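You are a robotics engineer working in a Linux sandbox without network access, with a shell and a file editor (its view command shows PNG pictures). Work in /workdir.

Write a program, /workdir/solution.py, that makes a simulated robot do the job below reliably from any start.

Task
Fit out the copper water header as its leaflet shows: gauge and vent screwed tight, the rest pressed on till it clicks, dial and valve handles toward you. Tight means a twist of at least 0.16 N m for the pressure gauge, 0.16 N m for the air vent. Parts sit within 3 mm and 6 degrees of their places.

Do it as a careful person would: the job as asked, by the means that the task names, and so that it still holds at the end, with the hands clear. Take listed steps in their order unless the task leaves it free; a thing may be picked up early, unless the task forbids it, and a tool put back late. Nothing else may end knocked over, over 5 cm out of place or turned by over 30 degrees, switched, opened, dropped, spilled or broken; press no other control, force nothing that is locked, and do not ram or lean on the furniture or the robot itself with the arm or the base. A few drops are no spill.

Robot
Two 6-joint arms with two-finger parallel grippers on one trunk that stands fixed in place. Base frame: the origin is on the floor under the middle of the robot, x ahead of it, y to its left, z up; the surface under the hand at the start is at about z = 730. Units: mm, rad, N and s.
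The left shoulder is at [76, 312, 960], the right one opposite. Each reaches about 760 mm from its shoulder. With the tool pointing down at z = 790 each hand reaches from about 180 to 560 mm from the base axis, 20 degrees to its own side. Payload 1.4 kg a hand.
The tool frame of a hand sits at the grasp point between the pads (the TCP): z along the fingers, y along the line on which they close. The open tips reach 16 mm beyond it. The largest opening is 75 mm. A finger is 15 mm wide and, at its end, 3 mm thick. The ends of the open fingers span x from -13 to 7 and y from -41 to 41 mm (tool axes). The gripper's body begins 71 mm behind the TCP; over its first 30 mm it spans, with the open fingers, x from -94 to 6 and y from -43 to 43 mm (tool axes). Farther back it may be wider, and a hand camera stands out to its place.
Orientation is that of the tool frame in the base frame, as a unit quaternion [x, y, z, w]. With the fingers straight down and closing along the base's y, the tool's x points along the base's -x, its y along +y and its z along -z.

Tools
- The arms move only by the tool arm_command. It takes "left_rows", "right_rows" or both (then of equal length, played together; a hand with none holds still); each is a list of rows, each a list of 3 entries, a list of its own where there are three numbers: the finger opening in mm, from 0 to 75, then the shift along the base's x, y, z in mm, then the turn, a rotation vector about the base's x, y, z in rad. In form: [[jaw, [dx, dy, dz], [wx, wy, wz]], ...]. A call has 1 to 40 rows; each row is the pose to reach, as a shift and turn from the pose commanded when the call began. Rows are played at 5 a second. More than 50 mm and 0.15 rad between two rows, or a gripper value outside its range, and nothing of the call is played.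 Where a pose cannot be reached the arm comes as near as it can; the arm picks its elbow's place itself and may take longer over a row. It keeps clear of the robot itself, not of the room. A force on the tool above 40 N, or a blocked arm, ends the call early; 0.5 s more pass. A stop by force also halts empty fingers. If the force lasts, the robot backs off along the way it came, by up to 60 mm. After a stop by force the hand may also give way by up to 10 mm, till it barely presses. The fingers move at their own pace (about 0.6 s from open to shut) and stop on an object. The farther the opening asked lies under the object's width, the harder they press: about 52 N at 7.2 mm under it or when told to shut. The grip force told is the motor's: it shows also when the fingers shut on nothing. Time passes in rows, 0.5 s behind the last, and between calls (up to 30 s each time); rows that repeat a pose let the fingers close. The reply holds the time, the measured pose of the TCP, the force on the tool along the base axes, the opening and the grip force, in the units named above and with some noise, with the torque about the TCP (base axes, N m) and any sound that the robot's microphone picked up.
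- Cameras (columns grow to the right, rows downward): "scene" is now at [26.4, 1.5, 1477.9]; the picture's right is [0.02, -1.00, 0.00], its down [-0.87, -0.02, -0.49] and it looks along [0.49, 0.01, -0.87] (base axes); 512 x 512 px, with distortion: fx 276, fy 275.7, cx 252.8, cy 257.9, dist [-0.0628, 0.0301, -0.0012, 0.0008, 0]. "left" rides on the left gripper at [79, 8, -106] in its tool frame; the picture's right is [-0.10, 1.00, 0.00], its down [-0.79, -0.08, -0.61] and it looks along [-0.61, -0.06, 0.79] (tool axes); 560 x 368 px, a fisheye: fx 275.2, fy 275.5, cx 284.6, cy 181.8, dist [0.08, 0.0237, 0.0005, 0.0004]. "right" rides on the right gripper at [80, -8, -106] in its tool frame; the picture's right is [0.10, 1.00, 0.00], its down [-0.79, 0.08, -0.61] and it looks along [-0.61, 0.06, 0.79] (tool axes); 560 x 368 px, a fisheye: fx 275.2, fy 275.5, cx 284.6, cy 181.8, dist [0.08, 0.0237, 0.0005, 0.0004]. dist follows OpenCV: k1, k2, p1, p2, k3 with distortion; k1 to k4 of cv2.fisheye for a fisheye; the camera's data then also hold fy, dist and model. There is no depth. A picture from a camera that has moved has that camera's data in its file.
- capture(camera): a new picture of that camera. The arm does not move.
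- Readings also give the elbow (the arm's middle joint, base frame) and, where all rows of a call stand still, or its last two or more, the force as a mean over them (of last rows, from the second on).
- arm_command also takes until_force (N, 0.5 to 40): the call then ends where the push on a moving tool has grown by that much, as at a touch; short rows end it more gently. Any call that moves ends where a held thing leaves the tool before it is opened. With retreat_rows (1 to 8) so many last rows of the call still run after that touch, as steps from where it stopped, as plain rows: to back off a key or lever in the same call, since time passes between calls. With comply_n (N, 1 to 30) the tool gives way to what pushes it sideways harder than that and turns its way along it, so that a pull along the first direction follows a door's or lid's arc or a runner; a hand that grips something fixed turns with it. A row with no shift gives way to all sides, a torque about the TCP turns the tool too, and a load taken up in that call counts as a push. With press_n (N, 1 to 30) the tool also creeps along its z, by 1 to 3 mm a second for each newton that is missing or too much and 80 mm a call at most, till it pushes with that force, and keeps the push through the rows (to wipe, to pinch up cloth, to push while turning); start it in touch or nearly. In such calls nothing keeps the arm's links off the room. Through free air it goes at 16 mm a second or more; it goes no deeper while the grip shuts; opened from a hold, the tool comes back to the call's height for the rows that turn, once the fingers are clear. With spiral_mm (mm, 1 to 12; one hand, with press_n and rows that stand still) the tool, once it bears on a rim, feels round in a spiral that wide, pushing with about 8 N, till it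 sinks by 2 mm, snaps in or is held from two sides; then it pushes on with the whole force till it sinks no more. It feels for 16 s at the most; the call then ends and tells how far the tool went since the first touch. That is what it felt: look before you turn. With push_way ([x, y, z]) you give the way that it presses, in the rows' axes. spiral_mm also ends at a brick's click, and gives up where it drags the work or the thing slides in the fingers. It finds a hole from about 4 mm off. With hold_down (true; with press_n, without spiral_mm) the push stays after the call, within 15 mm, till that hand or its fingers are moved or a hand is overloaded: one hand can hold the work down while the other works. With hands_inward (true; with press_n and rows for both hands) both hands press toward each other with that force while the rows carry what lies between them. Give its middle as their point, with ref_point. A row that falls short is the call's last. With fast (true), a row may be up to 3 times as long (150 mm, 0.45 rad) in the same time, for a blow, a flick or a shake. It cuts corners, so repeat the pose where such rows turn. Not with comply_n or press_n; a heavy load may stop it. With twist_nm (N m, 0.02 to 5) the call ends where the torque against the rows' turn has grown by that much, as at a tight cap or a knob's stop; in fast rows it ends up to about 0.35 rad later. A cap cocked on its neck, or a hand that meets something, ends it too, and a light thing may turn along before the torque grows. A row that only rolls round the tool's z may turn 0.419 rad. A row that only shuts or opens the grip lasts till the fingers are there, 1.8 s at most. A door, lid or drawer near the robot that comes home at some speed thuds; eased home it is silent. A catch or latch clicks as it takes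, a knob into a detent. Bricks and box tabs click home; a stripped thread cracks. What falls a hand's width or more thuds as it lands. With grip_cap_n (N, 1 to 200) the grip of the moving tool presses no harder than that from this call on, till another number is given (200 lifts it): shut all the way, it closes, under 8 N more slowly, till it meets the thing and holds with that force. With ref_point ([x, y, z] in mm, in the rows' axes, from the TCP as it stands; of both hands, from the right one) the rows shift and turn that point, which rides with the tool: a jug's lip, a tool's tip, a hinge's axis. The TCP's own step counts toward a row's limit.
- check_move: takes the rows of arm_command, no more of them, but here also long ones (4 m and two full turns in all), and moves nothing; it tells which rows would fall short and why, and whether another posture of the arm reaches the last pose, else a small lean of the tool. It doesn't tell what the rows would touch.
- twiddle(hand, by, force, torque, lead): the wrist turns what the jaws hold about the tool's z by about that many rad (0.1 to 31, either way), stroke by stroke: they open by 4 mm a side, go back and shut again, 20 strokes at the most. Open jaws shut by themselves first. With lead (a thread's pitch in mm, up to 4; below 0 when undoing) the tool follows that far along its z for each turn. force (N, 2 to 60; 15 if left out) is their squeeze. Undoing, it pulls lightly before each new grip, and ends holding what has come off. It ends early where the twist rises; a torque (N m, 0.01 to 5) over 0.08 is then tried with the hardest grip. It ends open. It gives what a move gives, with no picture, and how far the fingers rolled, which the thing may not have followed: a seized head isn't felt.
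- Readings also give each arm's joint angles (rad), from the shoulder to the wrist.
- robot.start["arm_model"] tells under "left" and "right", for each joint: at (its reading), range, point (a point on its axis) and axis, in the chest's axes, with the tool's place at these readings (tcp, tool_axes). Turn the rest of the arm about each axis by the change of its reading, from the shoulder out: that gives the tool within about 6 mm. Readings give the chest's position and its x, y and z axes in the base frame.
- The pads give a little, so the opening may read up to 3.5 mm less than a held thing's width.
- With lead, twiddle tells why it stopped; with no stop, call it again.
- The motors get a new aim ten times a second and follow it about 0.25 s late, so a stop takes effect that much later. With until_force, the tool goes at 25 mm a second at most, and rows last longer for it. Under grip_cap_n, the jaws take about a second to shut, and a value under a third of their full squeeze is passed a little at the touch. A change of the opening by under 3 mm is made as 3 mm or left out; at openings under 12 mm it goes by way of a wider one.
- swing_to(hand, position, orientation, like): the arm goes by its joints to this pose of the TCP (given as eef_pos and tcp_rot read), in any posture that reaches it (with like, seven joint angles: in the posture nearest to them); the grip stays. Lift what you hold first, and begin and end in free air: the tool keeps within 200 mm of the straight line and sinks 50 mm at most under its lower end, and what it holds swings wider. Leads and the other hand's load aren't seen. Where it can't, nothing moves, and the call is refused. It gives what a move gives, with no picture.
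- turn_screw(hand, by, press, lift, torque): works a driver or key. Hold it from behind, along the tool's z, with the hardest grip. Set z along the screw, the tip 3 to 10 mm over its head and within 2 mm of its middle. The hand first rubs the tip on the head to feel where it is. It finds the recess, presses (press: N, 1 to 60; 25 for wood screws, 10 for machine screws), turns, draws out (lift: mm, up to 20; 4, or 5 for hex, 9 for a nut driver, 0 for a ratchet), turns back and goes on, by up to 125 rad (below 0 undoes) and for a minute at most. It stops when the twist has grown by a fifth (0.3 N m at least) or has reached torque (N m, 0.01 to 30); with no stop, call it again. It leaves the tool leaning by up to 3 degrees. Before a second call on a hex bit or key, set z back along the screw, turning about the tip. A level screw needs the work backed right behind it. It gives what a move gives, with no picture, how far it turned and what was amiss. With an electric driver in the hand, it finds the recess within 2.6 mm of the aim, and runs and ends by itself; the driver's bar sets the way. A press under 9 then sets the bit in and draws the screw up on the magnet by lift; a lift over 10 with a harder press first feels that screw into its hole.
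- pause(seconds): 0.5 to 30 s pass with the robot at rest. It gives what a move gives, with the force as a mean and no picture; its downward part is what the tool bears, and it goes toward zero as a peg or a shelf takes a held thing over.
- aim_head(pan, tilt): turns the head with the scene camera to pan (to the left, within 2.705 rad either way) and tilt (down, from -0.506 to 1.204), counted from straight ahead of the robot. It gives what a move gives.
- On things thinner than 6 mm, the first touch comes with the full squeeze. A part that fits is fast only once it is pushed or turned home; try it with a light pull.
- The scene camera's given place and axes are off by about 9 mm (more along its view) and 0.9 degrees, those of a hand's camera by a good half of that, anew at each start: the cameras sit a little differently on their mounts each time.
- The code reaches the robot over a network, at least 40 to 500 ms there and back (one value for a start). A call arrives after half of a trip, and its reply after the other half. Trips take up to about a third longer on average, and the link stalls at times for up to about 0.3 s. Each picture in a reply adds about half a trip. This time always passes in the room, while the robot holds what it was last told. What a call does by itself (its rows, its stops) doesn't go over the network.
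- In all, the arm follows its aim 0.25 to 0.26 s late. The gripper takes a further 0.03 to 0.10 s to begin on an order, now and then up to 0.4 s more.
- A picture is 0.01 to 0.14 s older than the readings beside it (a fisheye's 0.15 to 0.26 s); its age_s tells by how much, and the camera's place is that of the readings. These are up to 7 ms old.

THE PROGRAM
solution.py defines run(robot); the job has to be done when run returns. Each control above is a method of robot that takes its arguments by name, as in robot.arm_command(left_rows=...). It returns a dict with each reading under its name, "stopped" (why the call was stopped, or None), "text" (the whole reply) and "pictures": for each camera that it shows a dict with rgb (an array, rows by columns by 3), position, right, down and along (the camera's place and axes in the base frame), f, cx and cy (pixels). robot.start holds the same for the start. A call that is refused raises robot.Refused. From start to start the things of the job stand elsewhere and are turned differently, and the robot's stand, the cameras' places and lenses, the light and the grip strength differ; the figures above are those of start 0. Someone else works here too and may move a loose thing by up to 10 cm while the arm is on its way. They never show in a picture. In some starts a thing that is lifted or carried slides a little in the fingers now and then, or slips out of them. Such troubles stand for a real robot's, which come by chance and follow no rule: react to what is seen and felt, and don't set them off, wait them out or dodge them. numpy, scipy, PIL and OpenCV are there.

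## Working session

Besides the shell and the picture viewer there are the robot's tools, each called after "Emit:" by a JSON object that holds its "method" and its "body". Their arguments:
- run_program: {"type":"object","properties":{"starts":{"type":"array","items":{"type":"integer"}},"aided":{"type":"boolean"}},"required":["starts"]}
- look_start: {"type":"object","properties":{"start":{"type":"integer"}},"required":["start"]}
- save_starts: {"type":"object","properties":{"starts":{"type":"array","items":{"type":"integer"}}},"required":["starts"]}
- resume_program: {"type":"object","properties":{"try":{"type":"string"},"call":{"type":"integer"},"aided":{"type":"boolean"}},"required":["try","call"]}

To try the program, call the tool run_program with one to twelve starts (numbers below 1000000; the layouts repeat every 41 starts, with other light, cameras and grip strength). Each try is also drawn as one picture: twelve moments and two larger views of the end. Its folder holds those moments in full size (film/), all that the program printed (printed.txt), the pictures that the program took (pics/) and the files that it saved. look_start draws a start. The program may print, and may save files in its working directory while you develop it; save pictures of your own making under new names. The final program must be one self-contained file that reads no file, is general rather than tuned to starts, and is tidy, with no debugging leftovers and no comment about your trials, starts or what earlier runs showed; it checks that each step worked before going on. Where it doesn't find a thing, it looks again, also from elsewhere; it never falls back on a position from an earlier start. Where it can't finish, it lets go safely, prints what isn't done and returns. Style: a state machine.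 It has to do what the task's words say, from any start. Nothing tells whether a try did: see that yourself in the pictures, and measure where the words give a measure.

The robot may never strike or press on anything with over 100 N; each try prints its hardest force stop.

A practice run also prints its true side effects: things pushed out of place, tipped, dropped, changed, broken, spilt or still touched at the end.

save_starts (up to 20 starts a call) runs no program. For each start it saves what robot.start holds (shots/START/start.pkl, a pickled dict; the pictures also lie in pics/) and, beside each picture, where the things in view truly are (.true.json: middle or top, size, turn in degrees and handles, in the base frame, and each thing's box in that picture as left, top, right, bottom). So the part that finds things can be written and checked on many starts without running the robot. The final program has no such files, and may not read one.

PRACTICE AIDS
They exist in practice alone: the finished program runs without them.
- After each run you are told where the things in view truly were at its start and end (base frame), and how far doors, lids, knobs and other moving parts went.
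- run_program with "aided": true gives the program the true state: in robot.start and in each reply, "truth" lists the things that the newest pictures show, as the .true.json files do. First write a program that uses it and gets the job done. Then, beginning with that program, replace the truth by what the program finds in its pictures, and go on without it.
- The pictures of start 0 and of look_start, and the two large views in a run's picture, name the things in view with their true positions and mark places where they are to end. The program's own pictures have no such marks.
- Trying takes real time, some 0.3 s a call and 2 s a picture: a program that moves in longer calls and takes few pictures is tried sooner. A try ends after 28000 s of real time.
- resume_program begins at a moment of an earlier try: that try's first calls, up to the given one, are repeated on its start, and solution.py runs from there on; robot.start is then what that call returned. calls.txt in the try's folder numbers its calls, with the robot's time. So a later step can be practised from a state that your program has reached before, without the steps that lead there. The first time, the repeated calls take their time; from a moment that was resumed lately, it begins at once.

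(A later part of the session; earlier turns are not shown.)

```bash
cd /workdir && cat src/j_workplace.py
```

```text
# --------------------------------------------------------------------------
# The workplace: what is known of it, and the looks that keep this up to date.
# --------------------------------------------------------------------------

VALVES = {"orange": (ORANGE, -75), "white": (WHITE, -25), "blue": (BLUE, 75), "red": (RED, 125)}
RACK_HOLES = pose([[x, 285, 6] for x in (-95, -45, 5, 55)])
ON_RIM = pose([0, 0, 5.3]) @ spin(EY, 69 * DEG) @ spin(EZ, np.pi / 2)  # The gauge can stand on its rim and foot.
FIRM = spread_of(0.01, 1e-4)
Fit = namedtuple("Fit", "merit quality thing")


class Part(Thing):
    """A part of the kit: the materials that give it away, its step on the leaflet and its place on the header.

    It has no pose while it isn't known where it is.  It is seated once it stands on its place, fast once it has
    clicked or is tight, and fitted once it also faces the right way."""

    def __init__(self, name, shape, keys, step, y, z, base=None):
        super().__init__(shape, None)
        self.name, self.kind, self.keys, self.step, self.base = name, kind_of(name.split()[-1]), keys, step, base
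        self.place = pose([0, y, z]) @ spin(EZ, np.pi)
        self.last = self.suspect = None  # Where it was seen last, and where a picture shows something like it.
        self.seated = self.fast = self.fitted = False
        self.efforts = self.searches = self.goes = 0  # Goes are those at making it fast, since it was seated.
        self.turned, self.collar, self.shunned = 0.0, 0.0, []

    @property
    def captive(self):
        return self.fast or self.turned > 0

    def lay(self, T, spread):
        """Takes this pose; if it is near one of the part's rests, the part is taken to lie just so on the bench."""
        if self.kind.name == "pipe" and T[2, 2] < -0.5:
            T = T @ self.kind.reversal
        middle = apply(T, self.kind.middle)
        for rest in self.kind.rests:
            up = rest[2, :3]
            if self.kind.round:
                up = np.append(unit(T[2, :2]) * np.hypot(*up[:2]), up[2])
            rise = BENCH_Z + apply(rest, self.kind.middle)[2] - middle[2]
            if angle_between(up, T[2, :3]) < 5 * DEG and abs(rise) < 2.5:
                T = nudge(rise * EZ, np.cross(T[:3, :3] @ up, EZ), middle) @ T
                spread = np.linalg.inv(np.linalg.inv(spread) + np.diag(np.array([0, 0, 2, 60, 60, 0]) ** 2))
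        self.pose, self.spread = T, spread

    def lose(self):
        self.last = self.last if self.pose is None else self.centre
        self.pose, self.seated, self.fitted, self.collar = None, False, False, 0.0

    def unseat(self):
        self.seated, self.fast, self.turned, self.goes = False, False, 0.0, 0

    def aversion(self, side, tools):
        """What it costs to come to it with tool poses like those that have failed."""
        costs = np.zeros(len(tools))
        for T in [T for failed, T in self.shunned if failed == side]:
            swing = np.linalg.norm(rotvec_of(inv(T) @ tools), axis=1)
            costs += 5 * np.exp(-((np.linalg.norm(tools[:, :3, 3] - T[:3, 3], axis=1) + 40 * swing) / 14) ** 2)
        return costs

    def motion(self, start, end):
        """The motion from one of its poses to another; a round part's spin about its axis is left out."""
        if not self.kind.round:
            return end @ inv(start)
        middle = apply(start, self.kind.middle)
        swing = unit(np.cross(start[:3, 2], end[:3, 2])) * angle_between(start[:3, 2], end[:3, 2])
        return nudge(apply(end, self.kind.middle) - middle, swing, middle)

    def miss(self, T, goal):
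        """The [shift of its lower end, turn] that brings the part from T to a goal."""
        return difference(self.motion(T, goal) @ T, T, T[:3, 3])


def kit():
    """The parts in the order of the leaflet's steps."""
    valves = [Part(c + " valve", valve_shape(key), [key], 3, y, 60) for c, (key, y) in VALVES.items()]
    pipes = [Part(c + " pipe", pipe_shape(key), [key], 4, y, 102, valve)
             for (c, (key, y)), valve in zip(VALVES.items(), valves)]
    return [Part("pressure gauge", gauge_shape(), [BLACK, DIAL], 1, 190, 55),
            Part("air vent", vent_shape(), [BRASS], 1, -190, 55),
            Part("outer stop cap", cap_shape(), [BRASS], 2, -125, 60),
            Part("inner stop cap", cap_shape(), [BRASS], 2, 25, 60)] + valves + pipes


class Workplace:
    """The header is the anchor: once found it stays put, and the arms' errors take up the rest."""

    def __init__(self, robot):
        self.robot = robot
        self.hands = {side: Hand(robot, side) for side in SIGN}
        self.parts, self.fixed = kit(), [Thing(PLATE, np.eye(4))]
        self.header = self.leaflet = None
        self.hand = self.hands["left"]  # The one that moved last.

    def place(self, part):
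        return self.header.pose @ part.place

    def twist(self, part):
        """How far a part has yet to turn about the upright to face as it should."""
        return 0.0 if part.kind.round else wrap(heading(self.place(part)[:3, 0]) - heading(part.pose[:3, 0]))

    def sway(self, part, close=False):
        """The level shift that brings a part's middle over its place.

        One close picture tells little of how far off a pipe is, but it leans as its valve does."""
        if close and part.base:
            return -part.base.pose[:3, 2] * [1, 1, 0] * self.lever(part)
        return (self.place(part)[:3, 3] - apply(part.pose, part.kind.middle)) * [1, 1, 0]

    def lever(self, part):
        """How far a fitted part's middle is above the point about which it can lean."""
        return part.kind.middle[2] + part.place[2, 3] - (part.base or part).place[2, 3]

    def play(self, part):
        """The spread of a fitted part's pose: one that is pressed on can lean about its stub, a pipe also in its valve."""
        lean, lever = (1e-4 if part.kind.threaded else 1.5 * DEG), np.eye(6)
        lever[:3, 3:] = np.cross(self.lever(part) * EZ, np.eye(3))
        return lever @ spread_of(0.4, [lean, lean, 2.5 * DEG]) @ lever.T + spread_of(0.01, (0.7 if part.base else 0.1) * DEG)

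    def seat(self, part):
        """Notes whether a part stands on its place.

        A thread ends whole turns from where it began, so a dial has to face the right way from the start."""
        x, y, z = part.pose[:3, 3] - self.place(part)[:3, 3]
        part.seated = np.hypot(x, y) < 6 and -5 < z < part.kind.entry - 2 and part.pose[2, 2] > np.cos(8 * DEG)
        if part.kind.threaded and not part.captive and abs(self.twist(part)) > 3.5 * DEG:
            part.seated = False
        if not part.seated:
            part.unseat()

    def scene(self, without=None):
        held = [hand.part for hand in self.hands.values()]
        return self.fixed + [p for p in self.parts if p.pose is not None and p is not without and p not in held]

    def room(self, without=None, more=()):
        if self.header is None:
            return Room(self.fixed)
        return Room([*self.scene(without)[1:], Thing(OTHER_KIT, self.header.pose), *more], self.header.pose)

    def take(self, side):
        """Parks the arms, all but the one on this side, and gives the hand to work with."""
        for hand in sorted(self.hands.values(), key=lambda h: h.q[0]):
            if hand.side != side and np.abs(hand.q - PARKED).max() > 0.1:
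                self.hand = hand
                hand.travel(self.room(), PARKED)
        self.hand = self.hands.get(side, self.hand)
        return self.hand

    def spots(self, room, count=5):
        """Free places on the bench before the header that the arms reach well."""
        x, y = grid(np.arange(-165, -70, 15), np.arange(-260, 241, 20))
        points = apply(self.header.pose, np.stack([x, y, 0 * x + 15], 1))
        free = room.gaps(points, 45.0)
        strain = np.stack([np.abs(np.linalg.norm((points - shoulder(s))[:, :2], axis=1) - 400) for s in SIGN], 1)
        costs = strain.min(1) + 0.4 * strain.max(1) - 4 * free + 1.5 * np.maximum(-120 - x, 0)
        costs, spots = np.where(free > 0, costs, np.inf), []
        while len(spots) < count and np.isfinite(costs.min()):
            spots.append(points[costs.argmin()] - 15 * EZ)
            costs[np.linalg.norm(points - points[costs.argmin()], axis=1) < 75] = np.inf
        return np.reshape(spots, (-1, 3))

    # ---- the fixed things

    def head_view(self, pan, tilt=0.95):
        self.robot.aim_head(pan=float(pan), tilt=tilt)
        picture = self.robot.capture(camera="scene")["pictures"]["scene"]
        return View(picture, stated_pose(picture), spread_of(6, 0.6 * DEG))

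    def spot_header(self, view):
        """The header as a head picture shows it, or None."""
        copper = (view.shares[..., COPPER] > 128).astype(np.uint8)
        count, blobs = cv2.connectedComponents(cv2.dilate(copper, np.ones((7, 7))))
        sizes = np.bincount(blobs[copper > 0], minlength=count)
        for blob in [b for b in np.argsort(-sizes)[:3] if sizes[b] > 150]:
            points = view.on_level(np.argwhere((blobs == blob) & (copper > 0))[:, ::-1], BENCH_Z + 45)[:, :2]
            middle = points.mean(0)
            across = np.linalg.eigh(np.cov(points.T))[1][:, 0]
            T = pose([*middle, BENCH_Z]) @ spin(EZ, heading(across * np.sign(across @ middle)))
            T = search(lambda poses, k: view.match(HEADER, poses, 7, 8 / (k + 1)), T, T[:3, 3],
                       spread_of([10, 30, 0.01], [1e-4, 1e-4, 2 * DEG], T))[0]
            header = Thing(HEADER, T, spread_of([20, 20, 0.01], [1e-4, 1e-4, 3 * DEG]))
            refine([view], [header], [header, view], (3, 2, 2))
            share, area = view.agreement([header], header)
            if share > 0.6 and area > 9000:
                return header
        return None

    def anchor(self, header, view):
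        """Settles the header and its surroundings; the leaflet stands somewhere behind it."""
        header.spread = FIRM
        x, y, yaw = grid(np.arange(100, 300, 15), np.arange(-280, 260, 15), np.arange(-20, 21, 5) * DEG)
        poses = header.pose @ pose(np.stack([x, y, 0 * x], 1)) @ spin(EZ, yaw)
        self.header, self.leaflet = header, Thing(LEAFLET, poses[view.match(LEAFLET, poses, 24, 10).argmax()])
        self.fixed += [header, Thing(TIMBER, header.pose), self.leaflet]
        self.fit_leaflet([view], (8, 5, 3, 2))

    def fit_leaflet(self, views, reaches):
        self.leaflet.spread = spread_of([12, 12, 0.01], [1e-4, 1e-4, 4 * DEG])
        refine(views, self.scene(), [self.leaflet], reaches)
        self.leaflet.spread = None

    # ---- looks with a hand's camera

    def look(self, hand, target=None, strained=False):
        """Takes a picture and corrects the arm, the held part and the loose parts in sight by it.

        A strained arm bends, so nothing is learnt about it then."""
        view, scene = hand.view(), self.scene()
        view.spread = view.spread + strained * spread_of(3, 0.8 * DEG)
        sighted = [p for p in scene if p in self.parts and view.lens.inside(view.pixels(p.centre), -30)]
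        sighted.sort(key=lambda p: (p is not target, np.linalg.norm(p.centre - view.eye)))
        loose = [p for p in sighted if not p.fitted or p.kind.name in ("valve", "pipe")][:5]
        for part in [p for p in loose if p.fitted]:
            part.pose, part.spread = self.place(part), self.play(part)
        expected = [thing.pose for thing in [view] + loose]

        def score(poses, k):
            return sum(view.match(t.shape, expected[0] @ inv(poses) @ t.pose, 8, 9 / (k + 1))
                       for t in [self.header, *sighted])

        for wide in (np.trace(view.spread[3:, 3:]) > (1.2 * DEG) ** 2, True):
            for thing, T in zip([view] + loose, expected):
                thing.pose = T
            if wide:
                view.expect([])
                view.pose = search(score, view.pose, view.centre, 1.5 * view.spread + spread_of(2, DEG), 200, 7, 8)[0]
            spreads = refine([view], scene, [view] + loose, (7, 4, 3, 2, 2), expected)
            sure, length = np.array([support(view, scene, t) for t in [self.header] + sighted[:1]]).T
            view.sure = sure @ length / (length.sum() + 1)
            if wide or view.sure > 0.55:
                break
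        if view.sure < 0.3:
            for thing, T in zip([view] + loose, expected):
                thing.pose = T
        else:
            for part, spread in zip(loose, spreads[1:]):
                part.spread = spread + spread_of(0.5, 0.5 * DEG)
            if not strained:
                hand.arm.learn(hand.q, view.pose @ inv(hand.mount), spreads[0])
        if hand.part:
            self.fit_load(hand, view, scene)
        part = hand.part or target
        if part and part.kind.name in ("valve", "cap") and not part.captive:
            self.tell_ends(part, hand, view)
        if hand.part:
            view.riders.append(Thing(part.shape, inv(view.pose) @ part.pose))
        if view.sure > 0.4 or target:
            self.confirm([p for p in sighted if p is target or not p.seated], view, target)
        return view

    def fit_load(self, hand, view, scene):
        """Finds how the held part sits in the fingers; it may have slid along the pads or swung between them."""
        part, tool, view.riders = hand.part, view.pose @ inv(hand.mount), view.riders[:1]
        lever = np.eye(6)
        lever[:3, 3:] = np.cross(apply(tool @ inv(hand.taken), part.shape.centre) - tool[:3, 3], np.eye(3))

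        def fit(start, expected, slide, swing, reaches=(4, 3, 2, 2)):
            own = spread_of(0.01, [1e-4, 1e-4, 3 * DEG], expected)
            load = Thing(part.shape, start, lever @ spread_of([slide, 0.4, slide], [DEG, swing, DEG], tool) @ lever.T + own)
            refine([view], scene + [load], [load], reaches, [expected])
            return support(view, scene + [load], load)[0], load.pose

        def cover(poses, k):
            """Counts pixels, not the part's area: else a pose farther off would always fit as well."""
            far = np.linalg.norm(apply(poses, part.shape.centre) - view.eye, axis=1)
            return view.match(part.shape, poses, 3.5, 4 / (k + 1)) * (140 / far) ** 2

        sure, T = fit(tool @ inv(hand.grasp), tool @ inv(hand.taken), 0.8, 1.5 * DEG)
        surer, slid = fit(T, tool @ inv(hand.taken), 2.5, 5 * DEG, (9, 6, 4, 3, 2, 2))
        if surer > sure + 0.06:
            sure, T, hand.taken = surer, slid, inv(slid) @ tool
        if sure < 0.6:
            view.expect(scene)
            wide = spread_of([5, 0.5, 5], [2 * DEG, 12 * DEG, 2 * DEG], tool) + spread_of(0.01, [1e-4, 1e-4, 8 * DEG], T)
            slid = search(cover, T, tool[:3, 3], wide, pull=3)[0]
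            surer, slid = fit(slid, slid, 3, 6 * DEG)
            if surer > max(sure + 0.2, 0.55) and cover(np.array([T, slid]), 4).argmax():
                sure, T, hand.taken = surer, slid, inv(slid) @ tool
        part.pose, hand.grasp, hand.sure = T, inv(T) @ tool, sure

    def tell_ends(self, part, hand, view):
        """Adds up the area that speaks for the part's black collar being at its foot; if not, its pose is reversed."""
        scene, reversal = self.scene(part), part.kind.reversal
        own, other = (np.prod(view.agreement(scene + [t], t)) for t in (part, Thing(part.shape, part.pose @ reversal)))
        part.collar = min(part.collar + (own - other) * (abs(own - other) > 25), 150)
        if part.collar < -40:
            part.pose, part.collar = part.pose @ reversal, -part.collar
            part.unseat()
            if hand.part:
                hand.grasp, hand.taken = reversal @ hand.grasp, reversal @ hand.taken

    def confirm(self, parts, view, target):
        """Parts that the picture doesn't show where they were are looked for nearby."""
        scene, gone = self.scene(), []
        for part in parts:
            share, area = view.agreement(scene, part)
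            if part is target and not (part.captive or part.goes):
                gone += [part] * bool(area > 250 and share + support(view, scene, part)[0] < 1.05)
            elif area > 400 and share < 0.25 and np.linalg.norm(part.centre - view.eye) < 400:
                gone.append(part)
        for part in gone:
            part.lose()
        for part in gone:
            self.find(part, [view], part.last, 130)

    def vantage(self, hand, room, target, distance, used, frontal):
        """The cost and the posture of the best look at a point, from above or from the front; used eyes are shunned."""
        arm, ahead = hand.arm, heading(target - shoulder(hand.side))
        azimuth, tilt, roll, aim, far = grid(ahead + np.arange(-3, 4) * 0.35, np.arange(-30, 41, 10) * DEG,
                                             [-1.2, -0.6, 0, 0.6, 1.2], np.array([16, 28]) * DEG, [0.85, 1, 1.25])
        T = tool_axes(azimuth, tilt, roll)
        ray = (T[:, :3, :3] @ np.stack([-np.sin(aim), 0 * aim, np.cos(aim)], 1)[..., None])[..., 0]
        eye = target - ray * (far * distance)[:, None]
        T[:, :3, 3] = eye - T[:, :3, :3] @ hand.mount[:3, 3]
        q, ok = arm.solve(T)
        cost = (2 + 6 * frontal) * angle_between(ray, frontal * self.header.pose[:3, 0] - EZ) ** 2
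        cost += 3 * np.abs(far - 1) + 0.5 * np.abs(roll) + 0.02 / np.abs(ok)
        cost += 0.3 * np.abs(azimuth - ahead) + 0.3 * np.abs(q - hand.q).max(1)
        cost += sum(3 * np.exp(-(angle_between(eye - target, e - target) / 0.4) ** 2) for e in used)
        k = np.flatnonzero((ok > 0.05) & (T[:, 2, 3] > BENCH_Z + 100))
        k = k[np.argsort(cost[k])[:300]]
        k = k[room.clearance(arm, q[k], OPEN) > 22] if len(k) else k
        for i in k[:30]:
            if cast(self.fixed, eye[i], ray[i:i + 1])[0][0] > far[i] * distance - 30:
                return cost[i], q[i]
        return np.inf, None

    def look_at(self, target, used=(), sides=tuple(SIGN), distance=290.0, frontal=False):
        """The views, one or none, of a point by whichever hand can look at it best."""
        room = self.room()
        options = {side: self.vantage(self.hands[side], room, target, distance, used, frontal) for side in sides}
        side = min(sides, key=lambda s: options[s][0] + frontal * (s != self.hand.side))
        if options[side][1] is None:
            return []
        hand = self.take(side)
        hand.travel(room, options[side][1], OPEN)
        return [self.look(hand)]

    def sweep(self, used=()):
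        """Views of the whole bench round the header."""
        views = []
        for side, sign in SIGN.items():
            for x, y in ((0, 60), (-140, 90), (-140, 270), (90, 270), (110, 90)):
                views += self.look_at(apply(self.header.pose, [x, sign * y, 15]), used, (side,) if x == 0 else tuple(SIGN))
        return views

    # ---- finding loose parts

    def homes(self, part):
        """Poses in which a part is held upright: on its place, if it was last seen there, and in the pipes' rack."""
        place, homes = self.place(part), []
        if part.last is not None and np.linalg.norm(part.last - apply(place, part.shape.centre)) < 30:
            rise, twist = grid(np.linspace(0, part.kind.entry / 2, 3), circle(1 if part.kind.round else 12))
            homes.append(pose(np.outer(rise, EZ)) @ place @ spin(EZ, twist))
        return homes + [self.header.pose @ RACK_HOLES] * (part.kind.name == "pipe")

    def at_home(self, part, feet):
        """Whether the part would be on its place or in the rack with its foot at these points."""
        homes = np.vstack([self.place(part)[None], *self.homes(part)])[:, :3, 3]
        return np.linalg.norm(feet[..., None, :] - homes, axis=-1).min(-1) < 6

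    def clues(self, part, views, near, radius):
        """The part's homes, and a few points near which the pictures show its materials."""
        x, y = np.arange(BENCH_LOW[0] - 12, 270, 6.0), np.arange(BENCH_LOW[1] - 12, 380, 6.0)
        found = []
        for height, trust in ((15, 1.0), (45, 0.8), (70, 0.6)):
            points = apply(self.header.pose, np.stack(grid(x, y, [height]), 1))
            total, weight = np.zeros(len(points)), 1.0
            for view in views:
                local = apply(inv(view.pose), points)
                votes = [view.votes(local, key, 7) for key in part.keys]
                _, seen, far = votes[0]
                closeness = np.minimum(300 / far, 1.5) * seen
                total, weight = total + closeness * sum(np.maximum(v[0] + 0.3, 0) for v in votes), weight + closeness
            total = total / weight * (near is None or np.linalg.norm((points - near)[:, :2], axis=1) < radius)
            peaks = total == cv2.dilate(total.reshape(len(x), len(y)), np.ones((7, 7))).ravel()
            found += [(total[i] * trust, points[i]) for i in np.flatnonzero(peaks & (total > 0.05))]
        clues = []
        for _, point in sorted(found, key=lambda f: -f[0]):
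            if all(np.linalg.norm((point - c)[:2]) > 30 for c in clues):
                clues.append(point)
        return [apply(poses, part.kind.middle).mean(0) for poses in self.homes(part)] + clues[:5]

    def guesses(self, part, clue, odd):
        """Groups of poses to try near a clue: the part's usual rests, or any odd way of lying."""
        shape, kind = part.shape, part.kind
        if odd:
            groups = np.split(pose(R=Rotation.random(960, 1).as_matrix()), 8)
        else:
            rests = [*kind.rests] + [ON_RIM] * (kind.name == "gauge")
            groups = [half for rest in rests for half in np.array_split(kind.turned(rest, 20), 2) if len(half)]
        shifts = pose(np.stack(grid(*[np.arange(-2, 3) * (11 if odd else 9)] * 2, [0]), 1) + [*clue[:2], BENCH_Z])
        for i, T in enumerate(groups):
            lowest = apply(T, shape.surface(5)[0])[..., 2].min(1)
            rise = -lowest if i < 6 else np.maximum(14 - lowest, clue[2] - BENCH_Z - apply(T, shape.centre)[:, 2])
            T = pose(-apply(T, shape.centre) * [1, 1, 0] + np.outer(rise * odd, EZ)) @ T
            yield (shifts[:, None] @ T).reshape(-1, 4, 4)
        for poses in self.homes(part):
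            if not odd and np.linalg.norm(apply(poses, kind.middle) - clue, axis=1).min() < 60:
                yield poses

    def polish(self, part, views, room, T, spread):
        """The part fitted to the pictures from a first guess, and its score."""
        shape, scene = part.shape, self.scene(part)
        points = shape.surface(7)[0]

        def score(poses, k):
            p = apply(poses, points)
            gap = np.minimum(room.gaps(p, 0.0), p[..., 2] - BENCH_Z).min(1)
            gap = gap * ~self.at_home(part, poses[:, :3, 3])
            votes = sum(v.match(shape, poses, 5 if k < 3 else 3.5, 4 / (k + 1)) for v in views)
            return votes / len(views) - 25 * np.maximum(np.abs(gap - 0.5) - 2, 0)

        thing = Thing(shape, search(score, T, apply(T, shape.centre), spread, 70, 5, 2)[0], spread)
        thing.spread = refine(views, scene + [thing], [thing], (3, 2, 2))[0] + spread_of(1, 1.5 * DEG)
        return score(thing.pose[None], 6)[0], thing

    def examine(self, part, views, room, clue):
        """How well the pictures bear out the part near a clue, from 0 to 1, and the part at its best pose there."""
        scene = self.scene(part)
        flat, loose = spread_of([4, 4, 0.4], np.array([1, 1, 8]) * DEG), spread_of(4, 12 * DEG)
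        views = [v for v in views if v.votes(apply(inv(v.pose), clue[None]), 0, 7)[1][0]
                 and v.lens.inside(v.pixels(clue), 15) and lookup(v.shares, v.pixels(clue), ROBOT) < 0.5]
        views = sorted(views, key=lambda v: np.linalg.norm(v.eye - clue))[:3]

        def rated(T, spread):
            value, thing = self.polish(part, views, room, T, spread)
            edges = np.array([support(v, scene + [thing], thing) for v in views])
            faces = np.array([v.agreement(scene + [thing], thing) for v in views])
            quality = min(edges.prod(1).sum() / (edges[:, 1].sum() + 10), faces.prod(1).sum() / (faces[:, 1].sum() + 50))
            quality += 0.2 * self.at_home(part, thing.pose[:3, 3])
            return Fit(max(value, 1) * (quality + 0.3) * (1.06 if spread is flat else 1), quality, thing)

        def fits(groups, count, spread, blur=4):
            """The best pose of each of the best groups, polished."""
            scores = [sum(v.match(part.shape, poses, 2 * blur, blur) for v in views) for poses in groups]
            ranked = sorted(zip(scores, groups), key=lambda pair: -pair[0].max())[:count]
            return [rated(poses[s.argmax()], spread) for s, poses in ranked if s.max() > 0]

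        def better(fit, others):
            return max([fit] + others, key=lambda f: f.merit)

        fit = better(Fit(0.0, 0.0, None), fits(list(self.guesses(part, clue, False)), 4, flat) if views else [])
        if fit.thing and fit.quality < 0.85:
            fit = better(fit, [rated(fit.thing.pose, loose)] + fits(list(self.guesses(part, clue, True)), 5, loose))
            for _ in range(2 if fit.quality > 0.25 else 0):
                groups = np.array_split(fit.thing.pose @ part.kind.lookalikes, 2 if part.kind.round else 6)
                fit = better(fit, fits(groups, 4, loose, 2))
        return fit.quality, fit.thing

    def find(self, part, views, near=None, radius=170.0):
        """Looks for a lost part in some pictures, anywhere or near a point, and tells whether it is there.

        Where it only may be is noted for a closer look; the longer it is sought, the less is asked of a find."""
        room, best, found = self.room(), 0.0, None
        for view in views:
            view.expect(self.scene())
        for clue in self.clues(part, views, near, radius):
            quality, thing = self.examine(part, views, room, clue)
            if quality > best:
                best, found = quality, thing
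            if best > 0.75:
                break
        for view in views:
            view.expect(None)
        if best > 0.6 - 0.08 * part.searches:
            part.lay(found.pose, found.spread)
            for T in self.header.pose @ RACK_HOLES if part.base else ():
                if np.linalg.norm(part.centre - apply(T, part.kind.middle)) < 9 and part.pose[2, 2] > 0.98:
                    part.pose, part.spread = T, spread_of(1, DEG)
            self.seat(part)
        part.suspect = found.centre if part.pose is None and best > 0.3 else None
        return part.pose is not None
```

```bash
cd /workdir && cat src/f_fitting.py src/c_things.py
```

```text
# --------------------------------------------------------------------------
# Fitting shapes to pictures
# --------------------------------------------------------------------------

def lookup(maps, pixels, channels):
    """Bilinear values, from 0 to 1, of 8-bit maps (rows, columns, channels) at pixels."""
    h, w = maps.shape[:2]
    u, v = np.clip(pixels[..., 0], 0, w - 1.001), np.clip(pixels[..., 1], 0, h - 1.001)
    i, j = v.astype(int), u.astype(int)
    a, b = v - i, u - j
    return ((1 - a) * ((1 - b) * maps[i, j, channels] + b * maps[i, j + 1, channels])
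            + a * ((1 - b) * maps[i + 1, j, channels] + b * maps[i + 1, j + 1, channels])) / 255


class View:
    """A picture: each pixel's share of each material, and the pose of the camera that took it.

    Riders are things that move with the camera, posed in its frame; it turns about its pivot when refined."""

    ACROSS = np.array([-2.5, -1.5, -0.4, 0.4, 1.5, 2.5])

    def __init__(self, picture, T, spread=None, pivot=(0, 0, 0)):
        self.lens, self.shares = Lens(picture), material_shares(picture["rgb"])
        self.pose, self.spread, self.pivot, self.riders = T, spread, pivot, []
        self.expect(None)

    @property
    def eye(self):
        return self.pose[:3, 3]

    @property
    def centre(self):
        return apply(self.pose, self.pivot)

    def pixels(self, points):
        return self.lens.pixels((points - self.eye) @ self.pose[:3, :3])

    def rays(self, pixels):
        return self.lens.rays(pixels) @ self.pose[:3, :3].T

    def on_level(self, pixels, z):
        rays = self.rays(pixels)
        return self.eye + rays * ((z - self.eye[2]) / np.minimum(rays[..., 2:], -1e-3))

    def cast(self, scene, rays):
        return cast(list(scene) + [Thing(r.shape, self.pose @ r.pose) for r in self.riders], self.eye, rays)

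    def expect(self, scene):
        """From now on, what this scene (or nothing) hides or explains gets no vote."""
        self._votes, self._bar = {}, (255 - self.shares[..., ROBOT]) // 5 * 2
        self._depth = np.full(self._bar.shape, 1e4, np.float16)
        if scene is not None:
            depth, material = (a.repeat(2, 0).repeat(2, 1) for a in self.render(scene, 2)[1:3])
            (h, w), kit = self._bar.shape, np.where(material > ROBOT, material, ROBOT)[..., None]
            known = np.take_along_axis(self.shares, kit[:h, :w], 2)[..., 0] * (material[:h, :w] > ROBOT)
            self._bar, self._depth = np.maximum(self._bar, known), np.minimum(depth[:h, :w] + 8, self._depth)

    def votes(self, points, materials, blur):
        """How much the picture speaks for (+) or against (-) these materials at points in the camera's frame."""
        far = np.sqrt(np.einsum("...i,...i->...", points, points))
        blur = int(np.clip(np.rint(2 * np.log2(blur * self.lens.focal[0] / far.ravel()[::7].mean())), -2, 7))
        if blur not in self._votes:
            votes = cv2.GaussianBlur(self.shares.astype(np.int16) - self._bar[..., None], (0, 0), 2 ** (blur / 2))
            self._votes[blur] = (votes >> 1).astype(np.int8)
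        pixels = self.lens.pixels(points)
        u, v = (np.clip(pixels[..., i] + 0.5, 0, self.lens.size[i] - 1).astype(int) for i in (0, 1))
        seen = (np.abs(u - pixels[..., 0]) + np.abs(v - pixels[..., 1]) < 1.5) & (far < self._depth[v, u])
        return self._votes[blur][v, u, materials] * (seen / np.float32(127)), seen, far

    def match(self, shape, poses, step, blur):
        """For many poses of a shape, the votes summed over the area (mm2) that it would show."""
        points, normals, materials = shape.surface(step)
        sums = []
        for T in np.array_split(inv(self.pose) @ poses, len(poses) * len(points) // 60000 + 1):
            R = np.swapaxes(T[:, :3, :3], 1, 2).astype(np.float32)
            p, n = points.astype(np.float32) @ R + T[:, None, :3, 3].astype(np.float32), normals.astype(np.float32) @ R
            votes, _, far = self.votes(p, materials, blur)
            sums.append((votes * np.maximum(-np.einsum("ijk,ijk->ij", p, n), 0) / far).sum(1))
        return np.concatenate(sums) * step ** 2

    def render(self, scene, stride=1, window=None):
        """Pixels, and the depth, material and index of what the scene shows there."""
        low, high = window if window is not None else ((0, 0), self.lens.size)
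        pixels = np.stack(np.meshgrid(np.arange(low[0], high[0], stride), np.arange(low[1], high[1], stride)), -1)
        seen = self.cast(scene, self.rays(pixels.reshape(-1, 2)))
        return (pixels, *(a.reshape(pixels.shape[:2]) for a in seen))

    def agreement(self, scene, thing):
        """The share of a thing's visible pixels that show its material, and the area (mm2) that they cover."""
        px = self.pixels(apply(thing.pose, thing.shape.surface(6)[0]))
        low, high = np.maximum(px.min(0) - 4, 0).astype(int), np.minimum(px.max(0) + 5, self.lens.size).astype(int)
        if (high <= low).any():
            return 0.0, 0.0
        stride = 1 + int((high - low).max() / 100)
        pixels, depth, material, index = self.render(scene, stride, (low, high))
        own = index == scene.index(thing)
        shares = self.shares[pixels[own][:, 1], pixels[own][:, 0]] / 255
        free = 1 - shares[:, ROBOT]
        area = (free * (depth[own] * stride / self.lens.focal[0]) ** 2).sum()
        return shares[np.arange(len(shares)), material[own]].sum() / (free.sum() + 1e-6), area

    def contour(self, scene, things):
        """Where the things' materials should change: points, owners, pixels, normals and the materials across."""
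        points, tangents, owners = [], [], []
        for i, thing in enumerate(things):
            eye = apply(inv(thing.pose), self.eye)
            pixel = np.linalg.norm(thing.shape.centres - eye, axis=1).mean() / self.lens.focal[0]
            p, t = thing.shape.outline(eye, (2 + thing.shape.radius / 150) * pixel)
            points.append(apply(thing.pose, p))
            tangents.append(t @ thing.pose[:3, :3].T)
            owners.append(np.full(len(p), i))
        points, tangents, owners = map(np.concatenate, (points, tangents, owners))
        k = np.flatnonzero(self.lens.inside(self.pixels(points), 4))
        k = k[self.cast(scene, unit(points[k] - self.eye))[0] > np.linalg.norm(points[k] - self.eye, axis=1) - 1.5]
        pixels = self.pixels(points[k])
        normals = unit(self.pixels(points[k] + 0.2 * tangents[k]) - pixels)[:, ::-1] * [1, -1]
        across = pixels[:, None] + normals[:, None] * self.ACROSS[:, None]
        labels = self.cast(scene, self.rays(across.reshape(-1, 2)))[1].reshape(len(k), len(self.ACROSS))
        keep = labels[:, 2] != labels[:, 3]
        return points[k[keep]], owners[k[keep]], pixels[keep], normals[keep], labels[keep]

    def edges(self, pixels, normals, labels, reach):
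        """How far along their normals the picture has the contour points' edges, and how surely."""
        steps = np.arange(-reach - 2.5, reach + 3)
        line = pixels[:, None] + normals[:, None] * steps[:, None]
        own = np.where(labels[:, 2] >= 0, labels[:, 2], labels[:, 3])
        robot = lookup(self.shares, line, ROBOT) * (labels != ROBOT).all(1)[:, None]

        def share(label):
            material = np.where(label >= 0, label, own)[:, None]
            value = lookup(self.shares, line, material)
            return np.where(label[:, None] >= 0, value + robot * (material == BLACK), np.clip(1 - robot - value, 0, 1))

        profile = [share(labels[:, k]) for k in range(6)]
        shifts = np.arange(-reach, reach + 1)
        both = [sum(profile[k][:, k:k + len(shifts)] for k in half) / 3 for half in ((0, 1, 2), (3, 4, 5))]
        score = both[0] * both[1] * self.lens.inside(line[:, 2:2 + len(shifts)], 2)
        best = np.argmax(score * np.exp(-0.5 * (shifts / (1.2 * reach)) ** 2), 1)
        rows = np.arange(len(pixels))
        near = rows[:, None], best[:, None] + np.arange(1, 5)
        before, after = profile[2][near], profile[3][near]
        thick = (labels[:, 1] == labels[:, 2]) & (labels[:, 3] == labels[:, 4])
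        ramp = before / (before + after + 1e-6)
        offset = shifts[best] + np.where(thick, ramp.sum(1) - 2, ramp[:, 1:3].sum(1) - 1)
        return offset, np.clip(2 * score[rows, best] - 0.5, 0, 1) * np.where(thick, 1, 0.4)


def support(view, scene, thing):
    """The share of a thing's visible contour that lies on an edge of the picture, and that contour's length."""
    _, _, pixels, normals, labels = view.contour(scene, [thing])
    offset, sure = view.edges(pixels, normals, labels, 2)
    clear = (labels[:, 1] == labels[:, 2]) & (labels[:, 3] == labels[:, 4]) & (labels != ROBOT).all(1)
    clear &= lookup(view.shares, pixels, ROBOT) < 0.2
    return (np.minimum(2 * sure, 1) * (np.abs(offset) < 1.5))[clear].sum() / (clear.sum() + 1), clear.sum()


def refine(views, scene, free, reaches=(5, 3, 2, 2), expected=None):
    """Moves the free things and views till the contours lie on the pictures' edges; gives their new spreads.

    Each is drawn toward its expected pose (the present one, if left out) as its spread says."""
    expected = expected or [f.pose for f in free]
    prior = block_diag(*(np.linalg.inv(f.spread) for f in free))
    for reach in reaches:
        rows, offsets, weights = [], [], []
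        for view in views:
            things = [t for t in scene if t in free or (view in free and t.spread is not None)]
            points, owners, pixels, normals, labels = view.contour(scene, things)
            offset, sure = view.edges(pixels, normals, labels, reach)
            slope = np.stack([((view.pixels(points + 0.1 * e) - pixels) * normals).sum(1) / 0.1 for e in np.eye(3)], 1)
            J = np.zeros((len(points), len(free), 6))
            for i, f in enumerate(free):
                if f is view or f in things:
                    sign = -1 if f is view else (owners == things.index(f))[:, None]
                    J[:, i] = sign * np.hstack([slope, np.cross(points - f.centre, slope)])
            rows.append(J.reshape(len(points), len(prior)))
            offsets.append(offset)
            weights.append(sure)
        J, r, w = map(np.concatenate, (rows, offsets, weights))
        off = np.concatenate([difference(f.pose, T, apply(T @ inv(f.pose), f.centre)) for f, T in zip(free, expected)])
        step = np.zeros(len(prior))
        for scale in (reach, reach / 2, max(reach / 4, 0.7), max(reach / 6, 0.5)):
            weighted = J.T * (0.5 * w / (1 + ((r - J @ step) / scale) ** 2) ** 2)
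            information = weighted @ J + prior
            step = np.linalg.solve(information, weighted @ r - prior @ off)
        for f, move in zip(free, step.reshape(-1, 6)):
            f.pose = rigid(nudge(move[:3], move[3:], f.centre) @ f.pose)
    spread = np.linalg.inv(information)
    return [spread[i:i + 6, i:i + 6] for i in range(0, len(prior), 6)]


def search(score, T, centre, spread, count=160, rounds=5, pull=0.0):
    """Cross-entropy search round the pose T: the pose with the best score(poses, round), and that score."""
    rng, root = np.random.default_rng(0), np.linalg.cholesky(spread)
    best = mean = np.zeros(6)
    shape = np.eye(6)
    for k in range(rounds):
        tries = np.vstack([best, mean, mean + rng.normal(size=(count, 6)) @ shape.T])
        moves = tries @ root.T
        poses = nudge(moves[:, :3], moves[:, 3:], centre) @ T
        values = score(poses, k) - pull * (tries ** 2).sum(1)
        elite = tries[np.argsort(-values)[:max(8, count // 10)]]
        best, mean = elite[0], elite.mean(0)
        shape = np.linalg.cholesky(0.7 * np.cov(elite.T) + 0.3 * shape @ shape.T)
    return poses[values.argmax()], values.max()
# --------------------------------------------------------------------------
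# The kit.  A part's frame sits at its lower end, z along it, x toward its handle or dial.
# The header's frame sits on the bench under its middle, y toward the gauge's end.
# --------------------------------------------------------------------------

BENCH_Z = 730.0
STUB_TOP, SOCKET_TOP = 81.0, 65.0


def collet(material):
    return [Cone(0, 1, 12.9, 12.9, material, ends=((8.2, BORE), None)), Cone(1, 5.5, 13, 13, BLACK)]


def threaded_foot():
    return [Cone(0, 11, 5.6, 5.6, BRASS), hexagon(11, 23, 18, BRASS)]


def valve_shape(colour):
    return Shape(collet(colour) + [
        Cone(5.5, 22, 12.9, 12.9, colour), Cone(22, 42, 12.6, 12.6, BRASS),
        Cone(42, 64, 12.9, 12.9, colour, ends=(None, (8.2, BORE))),
        Cone(12, 18.5, 3, 3, BRASS, pose([0, 0, 32], frame_along(EX, EZ))),
        rounded_box((18, 23), (-5, 5), (16, 48), 1.3, colour)])


def pipe_shape(colour):
    return Shape([Cone(0, 90, 7.7, 7.7, colour, ends=((5.7, BORE), (5.7, BORE)))])


def cap_shape():
    return Shape(collet(BRASS) + [Cone(5.5, 26.8, 12.9, 12.9, BRASS), Cone(26.8, 30, 12.9, 10, BRASS)])


def vent_shape():
    return Shape(threaded_foot() + [Cone(23, 26, 13, 15.8, BRASS), Cone(26, 60, 15.8, 15.8, BRASS),
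                                    Cone(60, 63, 15.8, 13, BRASS), Cone(63, 72, 4.6, 4.6, RED)])


def gauge_shape():
    case = pose([0, 0, 51], frame_along(EX, EZ))
    return Shape(threaded_foot() + [
        Cone(23, 29, 5, 5, BRASS), Cone(-11, -9.5, 22.3, 23.8, BLACK, case), Cone(-9.5, 9.5, 23.8, 23.8, BLACK, case),
        Cone(9.5, 11, 23.8, 22.5, BLACK, case, (None, (21.9, DIAL)))])


def header_shape():
    solids = [Cone(-213, 213, 14.1, 14.1, COPPER, pose([0, 0, 33.1], frame_along(EY)))]
    for y in range(-125, 126, 50):
        at = pose([0, y, 0])
        solids += [Cone(38, 53, 10.4, 10.4, COPPER, at), Cone(53, 55, 10.4, 8.4, COPPER, at),
                   Cone(55, STUB_TOP - 1, 7.7, 7.7, COPPER, at), Cone(STUB_TOP - 1, STUB_TOP, 7.7, 6.7, COPPER, at)]
    for side in (1, -1):
        solids += [Cone(38, SOCKET_TOP, 11.9, 11.9, BRASS, pose([0, 190 * side, 0]), (None, (6.5, BORE))),
                   rounded_box((-20, 20), (158 * side - 7.2, 158 * side + 7.2), (12, 49.7), 1.5, BLACK)]
    return Shape(solids)


HEADER = header_shape()
TIMBER = Shape([box((-30, 30), (-225, 225), (0, 14), WOOD), box((-125, 84), (265, 305), (0, 28), WOOD),
                box((-125, 84), (-305, -265), (0, 28), WOOD)])
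LEAFLET = Shape([Block([[x + d, y, z] for x, z in ((0, 3), (143, 263)) for y in (-210, 210) for d in (0, 1)], PAPER)])
OTHER_KIT = Shape([box((-118, -92), (392, 418), (0, 15), OTHER), box((-48, -22), (392, 418), (0, 15), OTHER),
                   box((50, 100), (386, 409), (0, 31), OTHER), box((-165, 140), (460, 820), (0, 62), OTHER),
                   Block([[x, y, z] for x, z in ((195, 0), (338, 265), (390, 0)) for y in (370, 795)], OTHER)])
BENCH_LOW, BENCH_HIGH = np.array([-222.0, -350.0]), np.array([480.0, 868.0])
PLATE = Shape([box((-100, 156), (-436, 436), (790, 860), ROBOT)])
```

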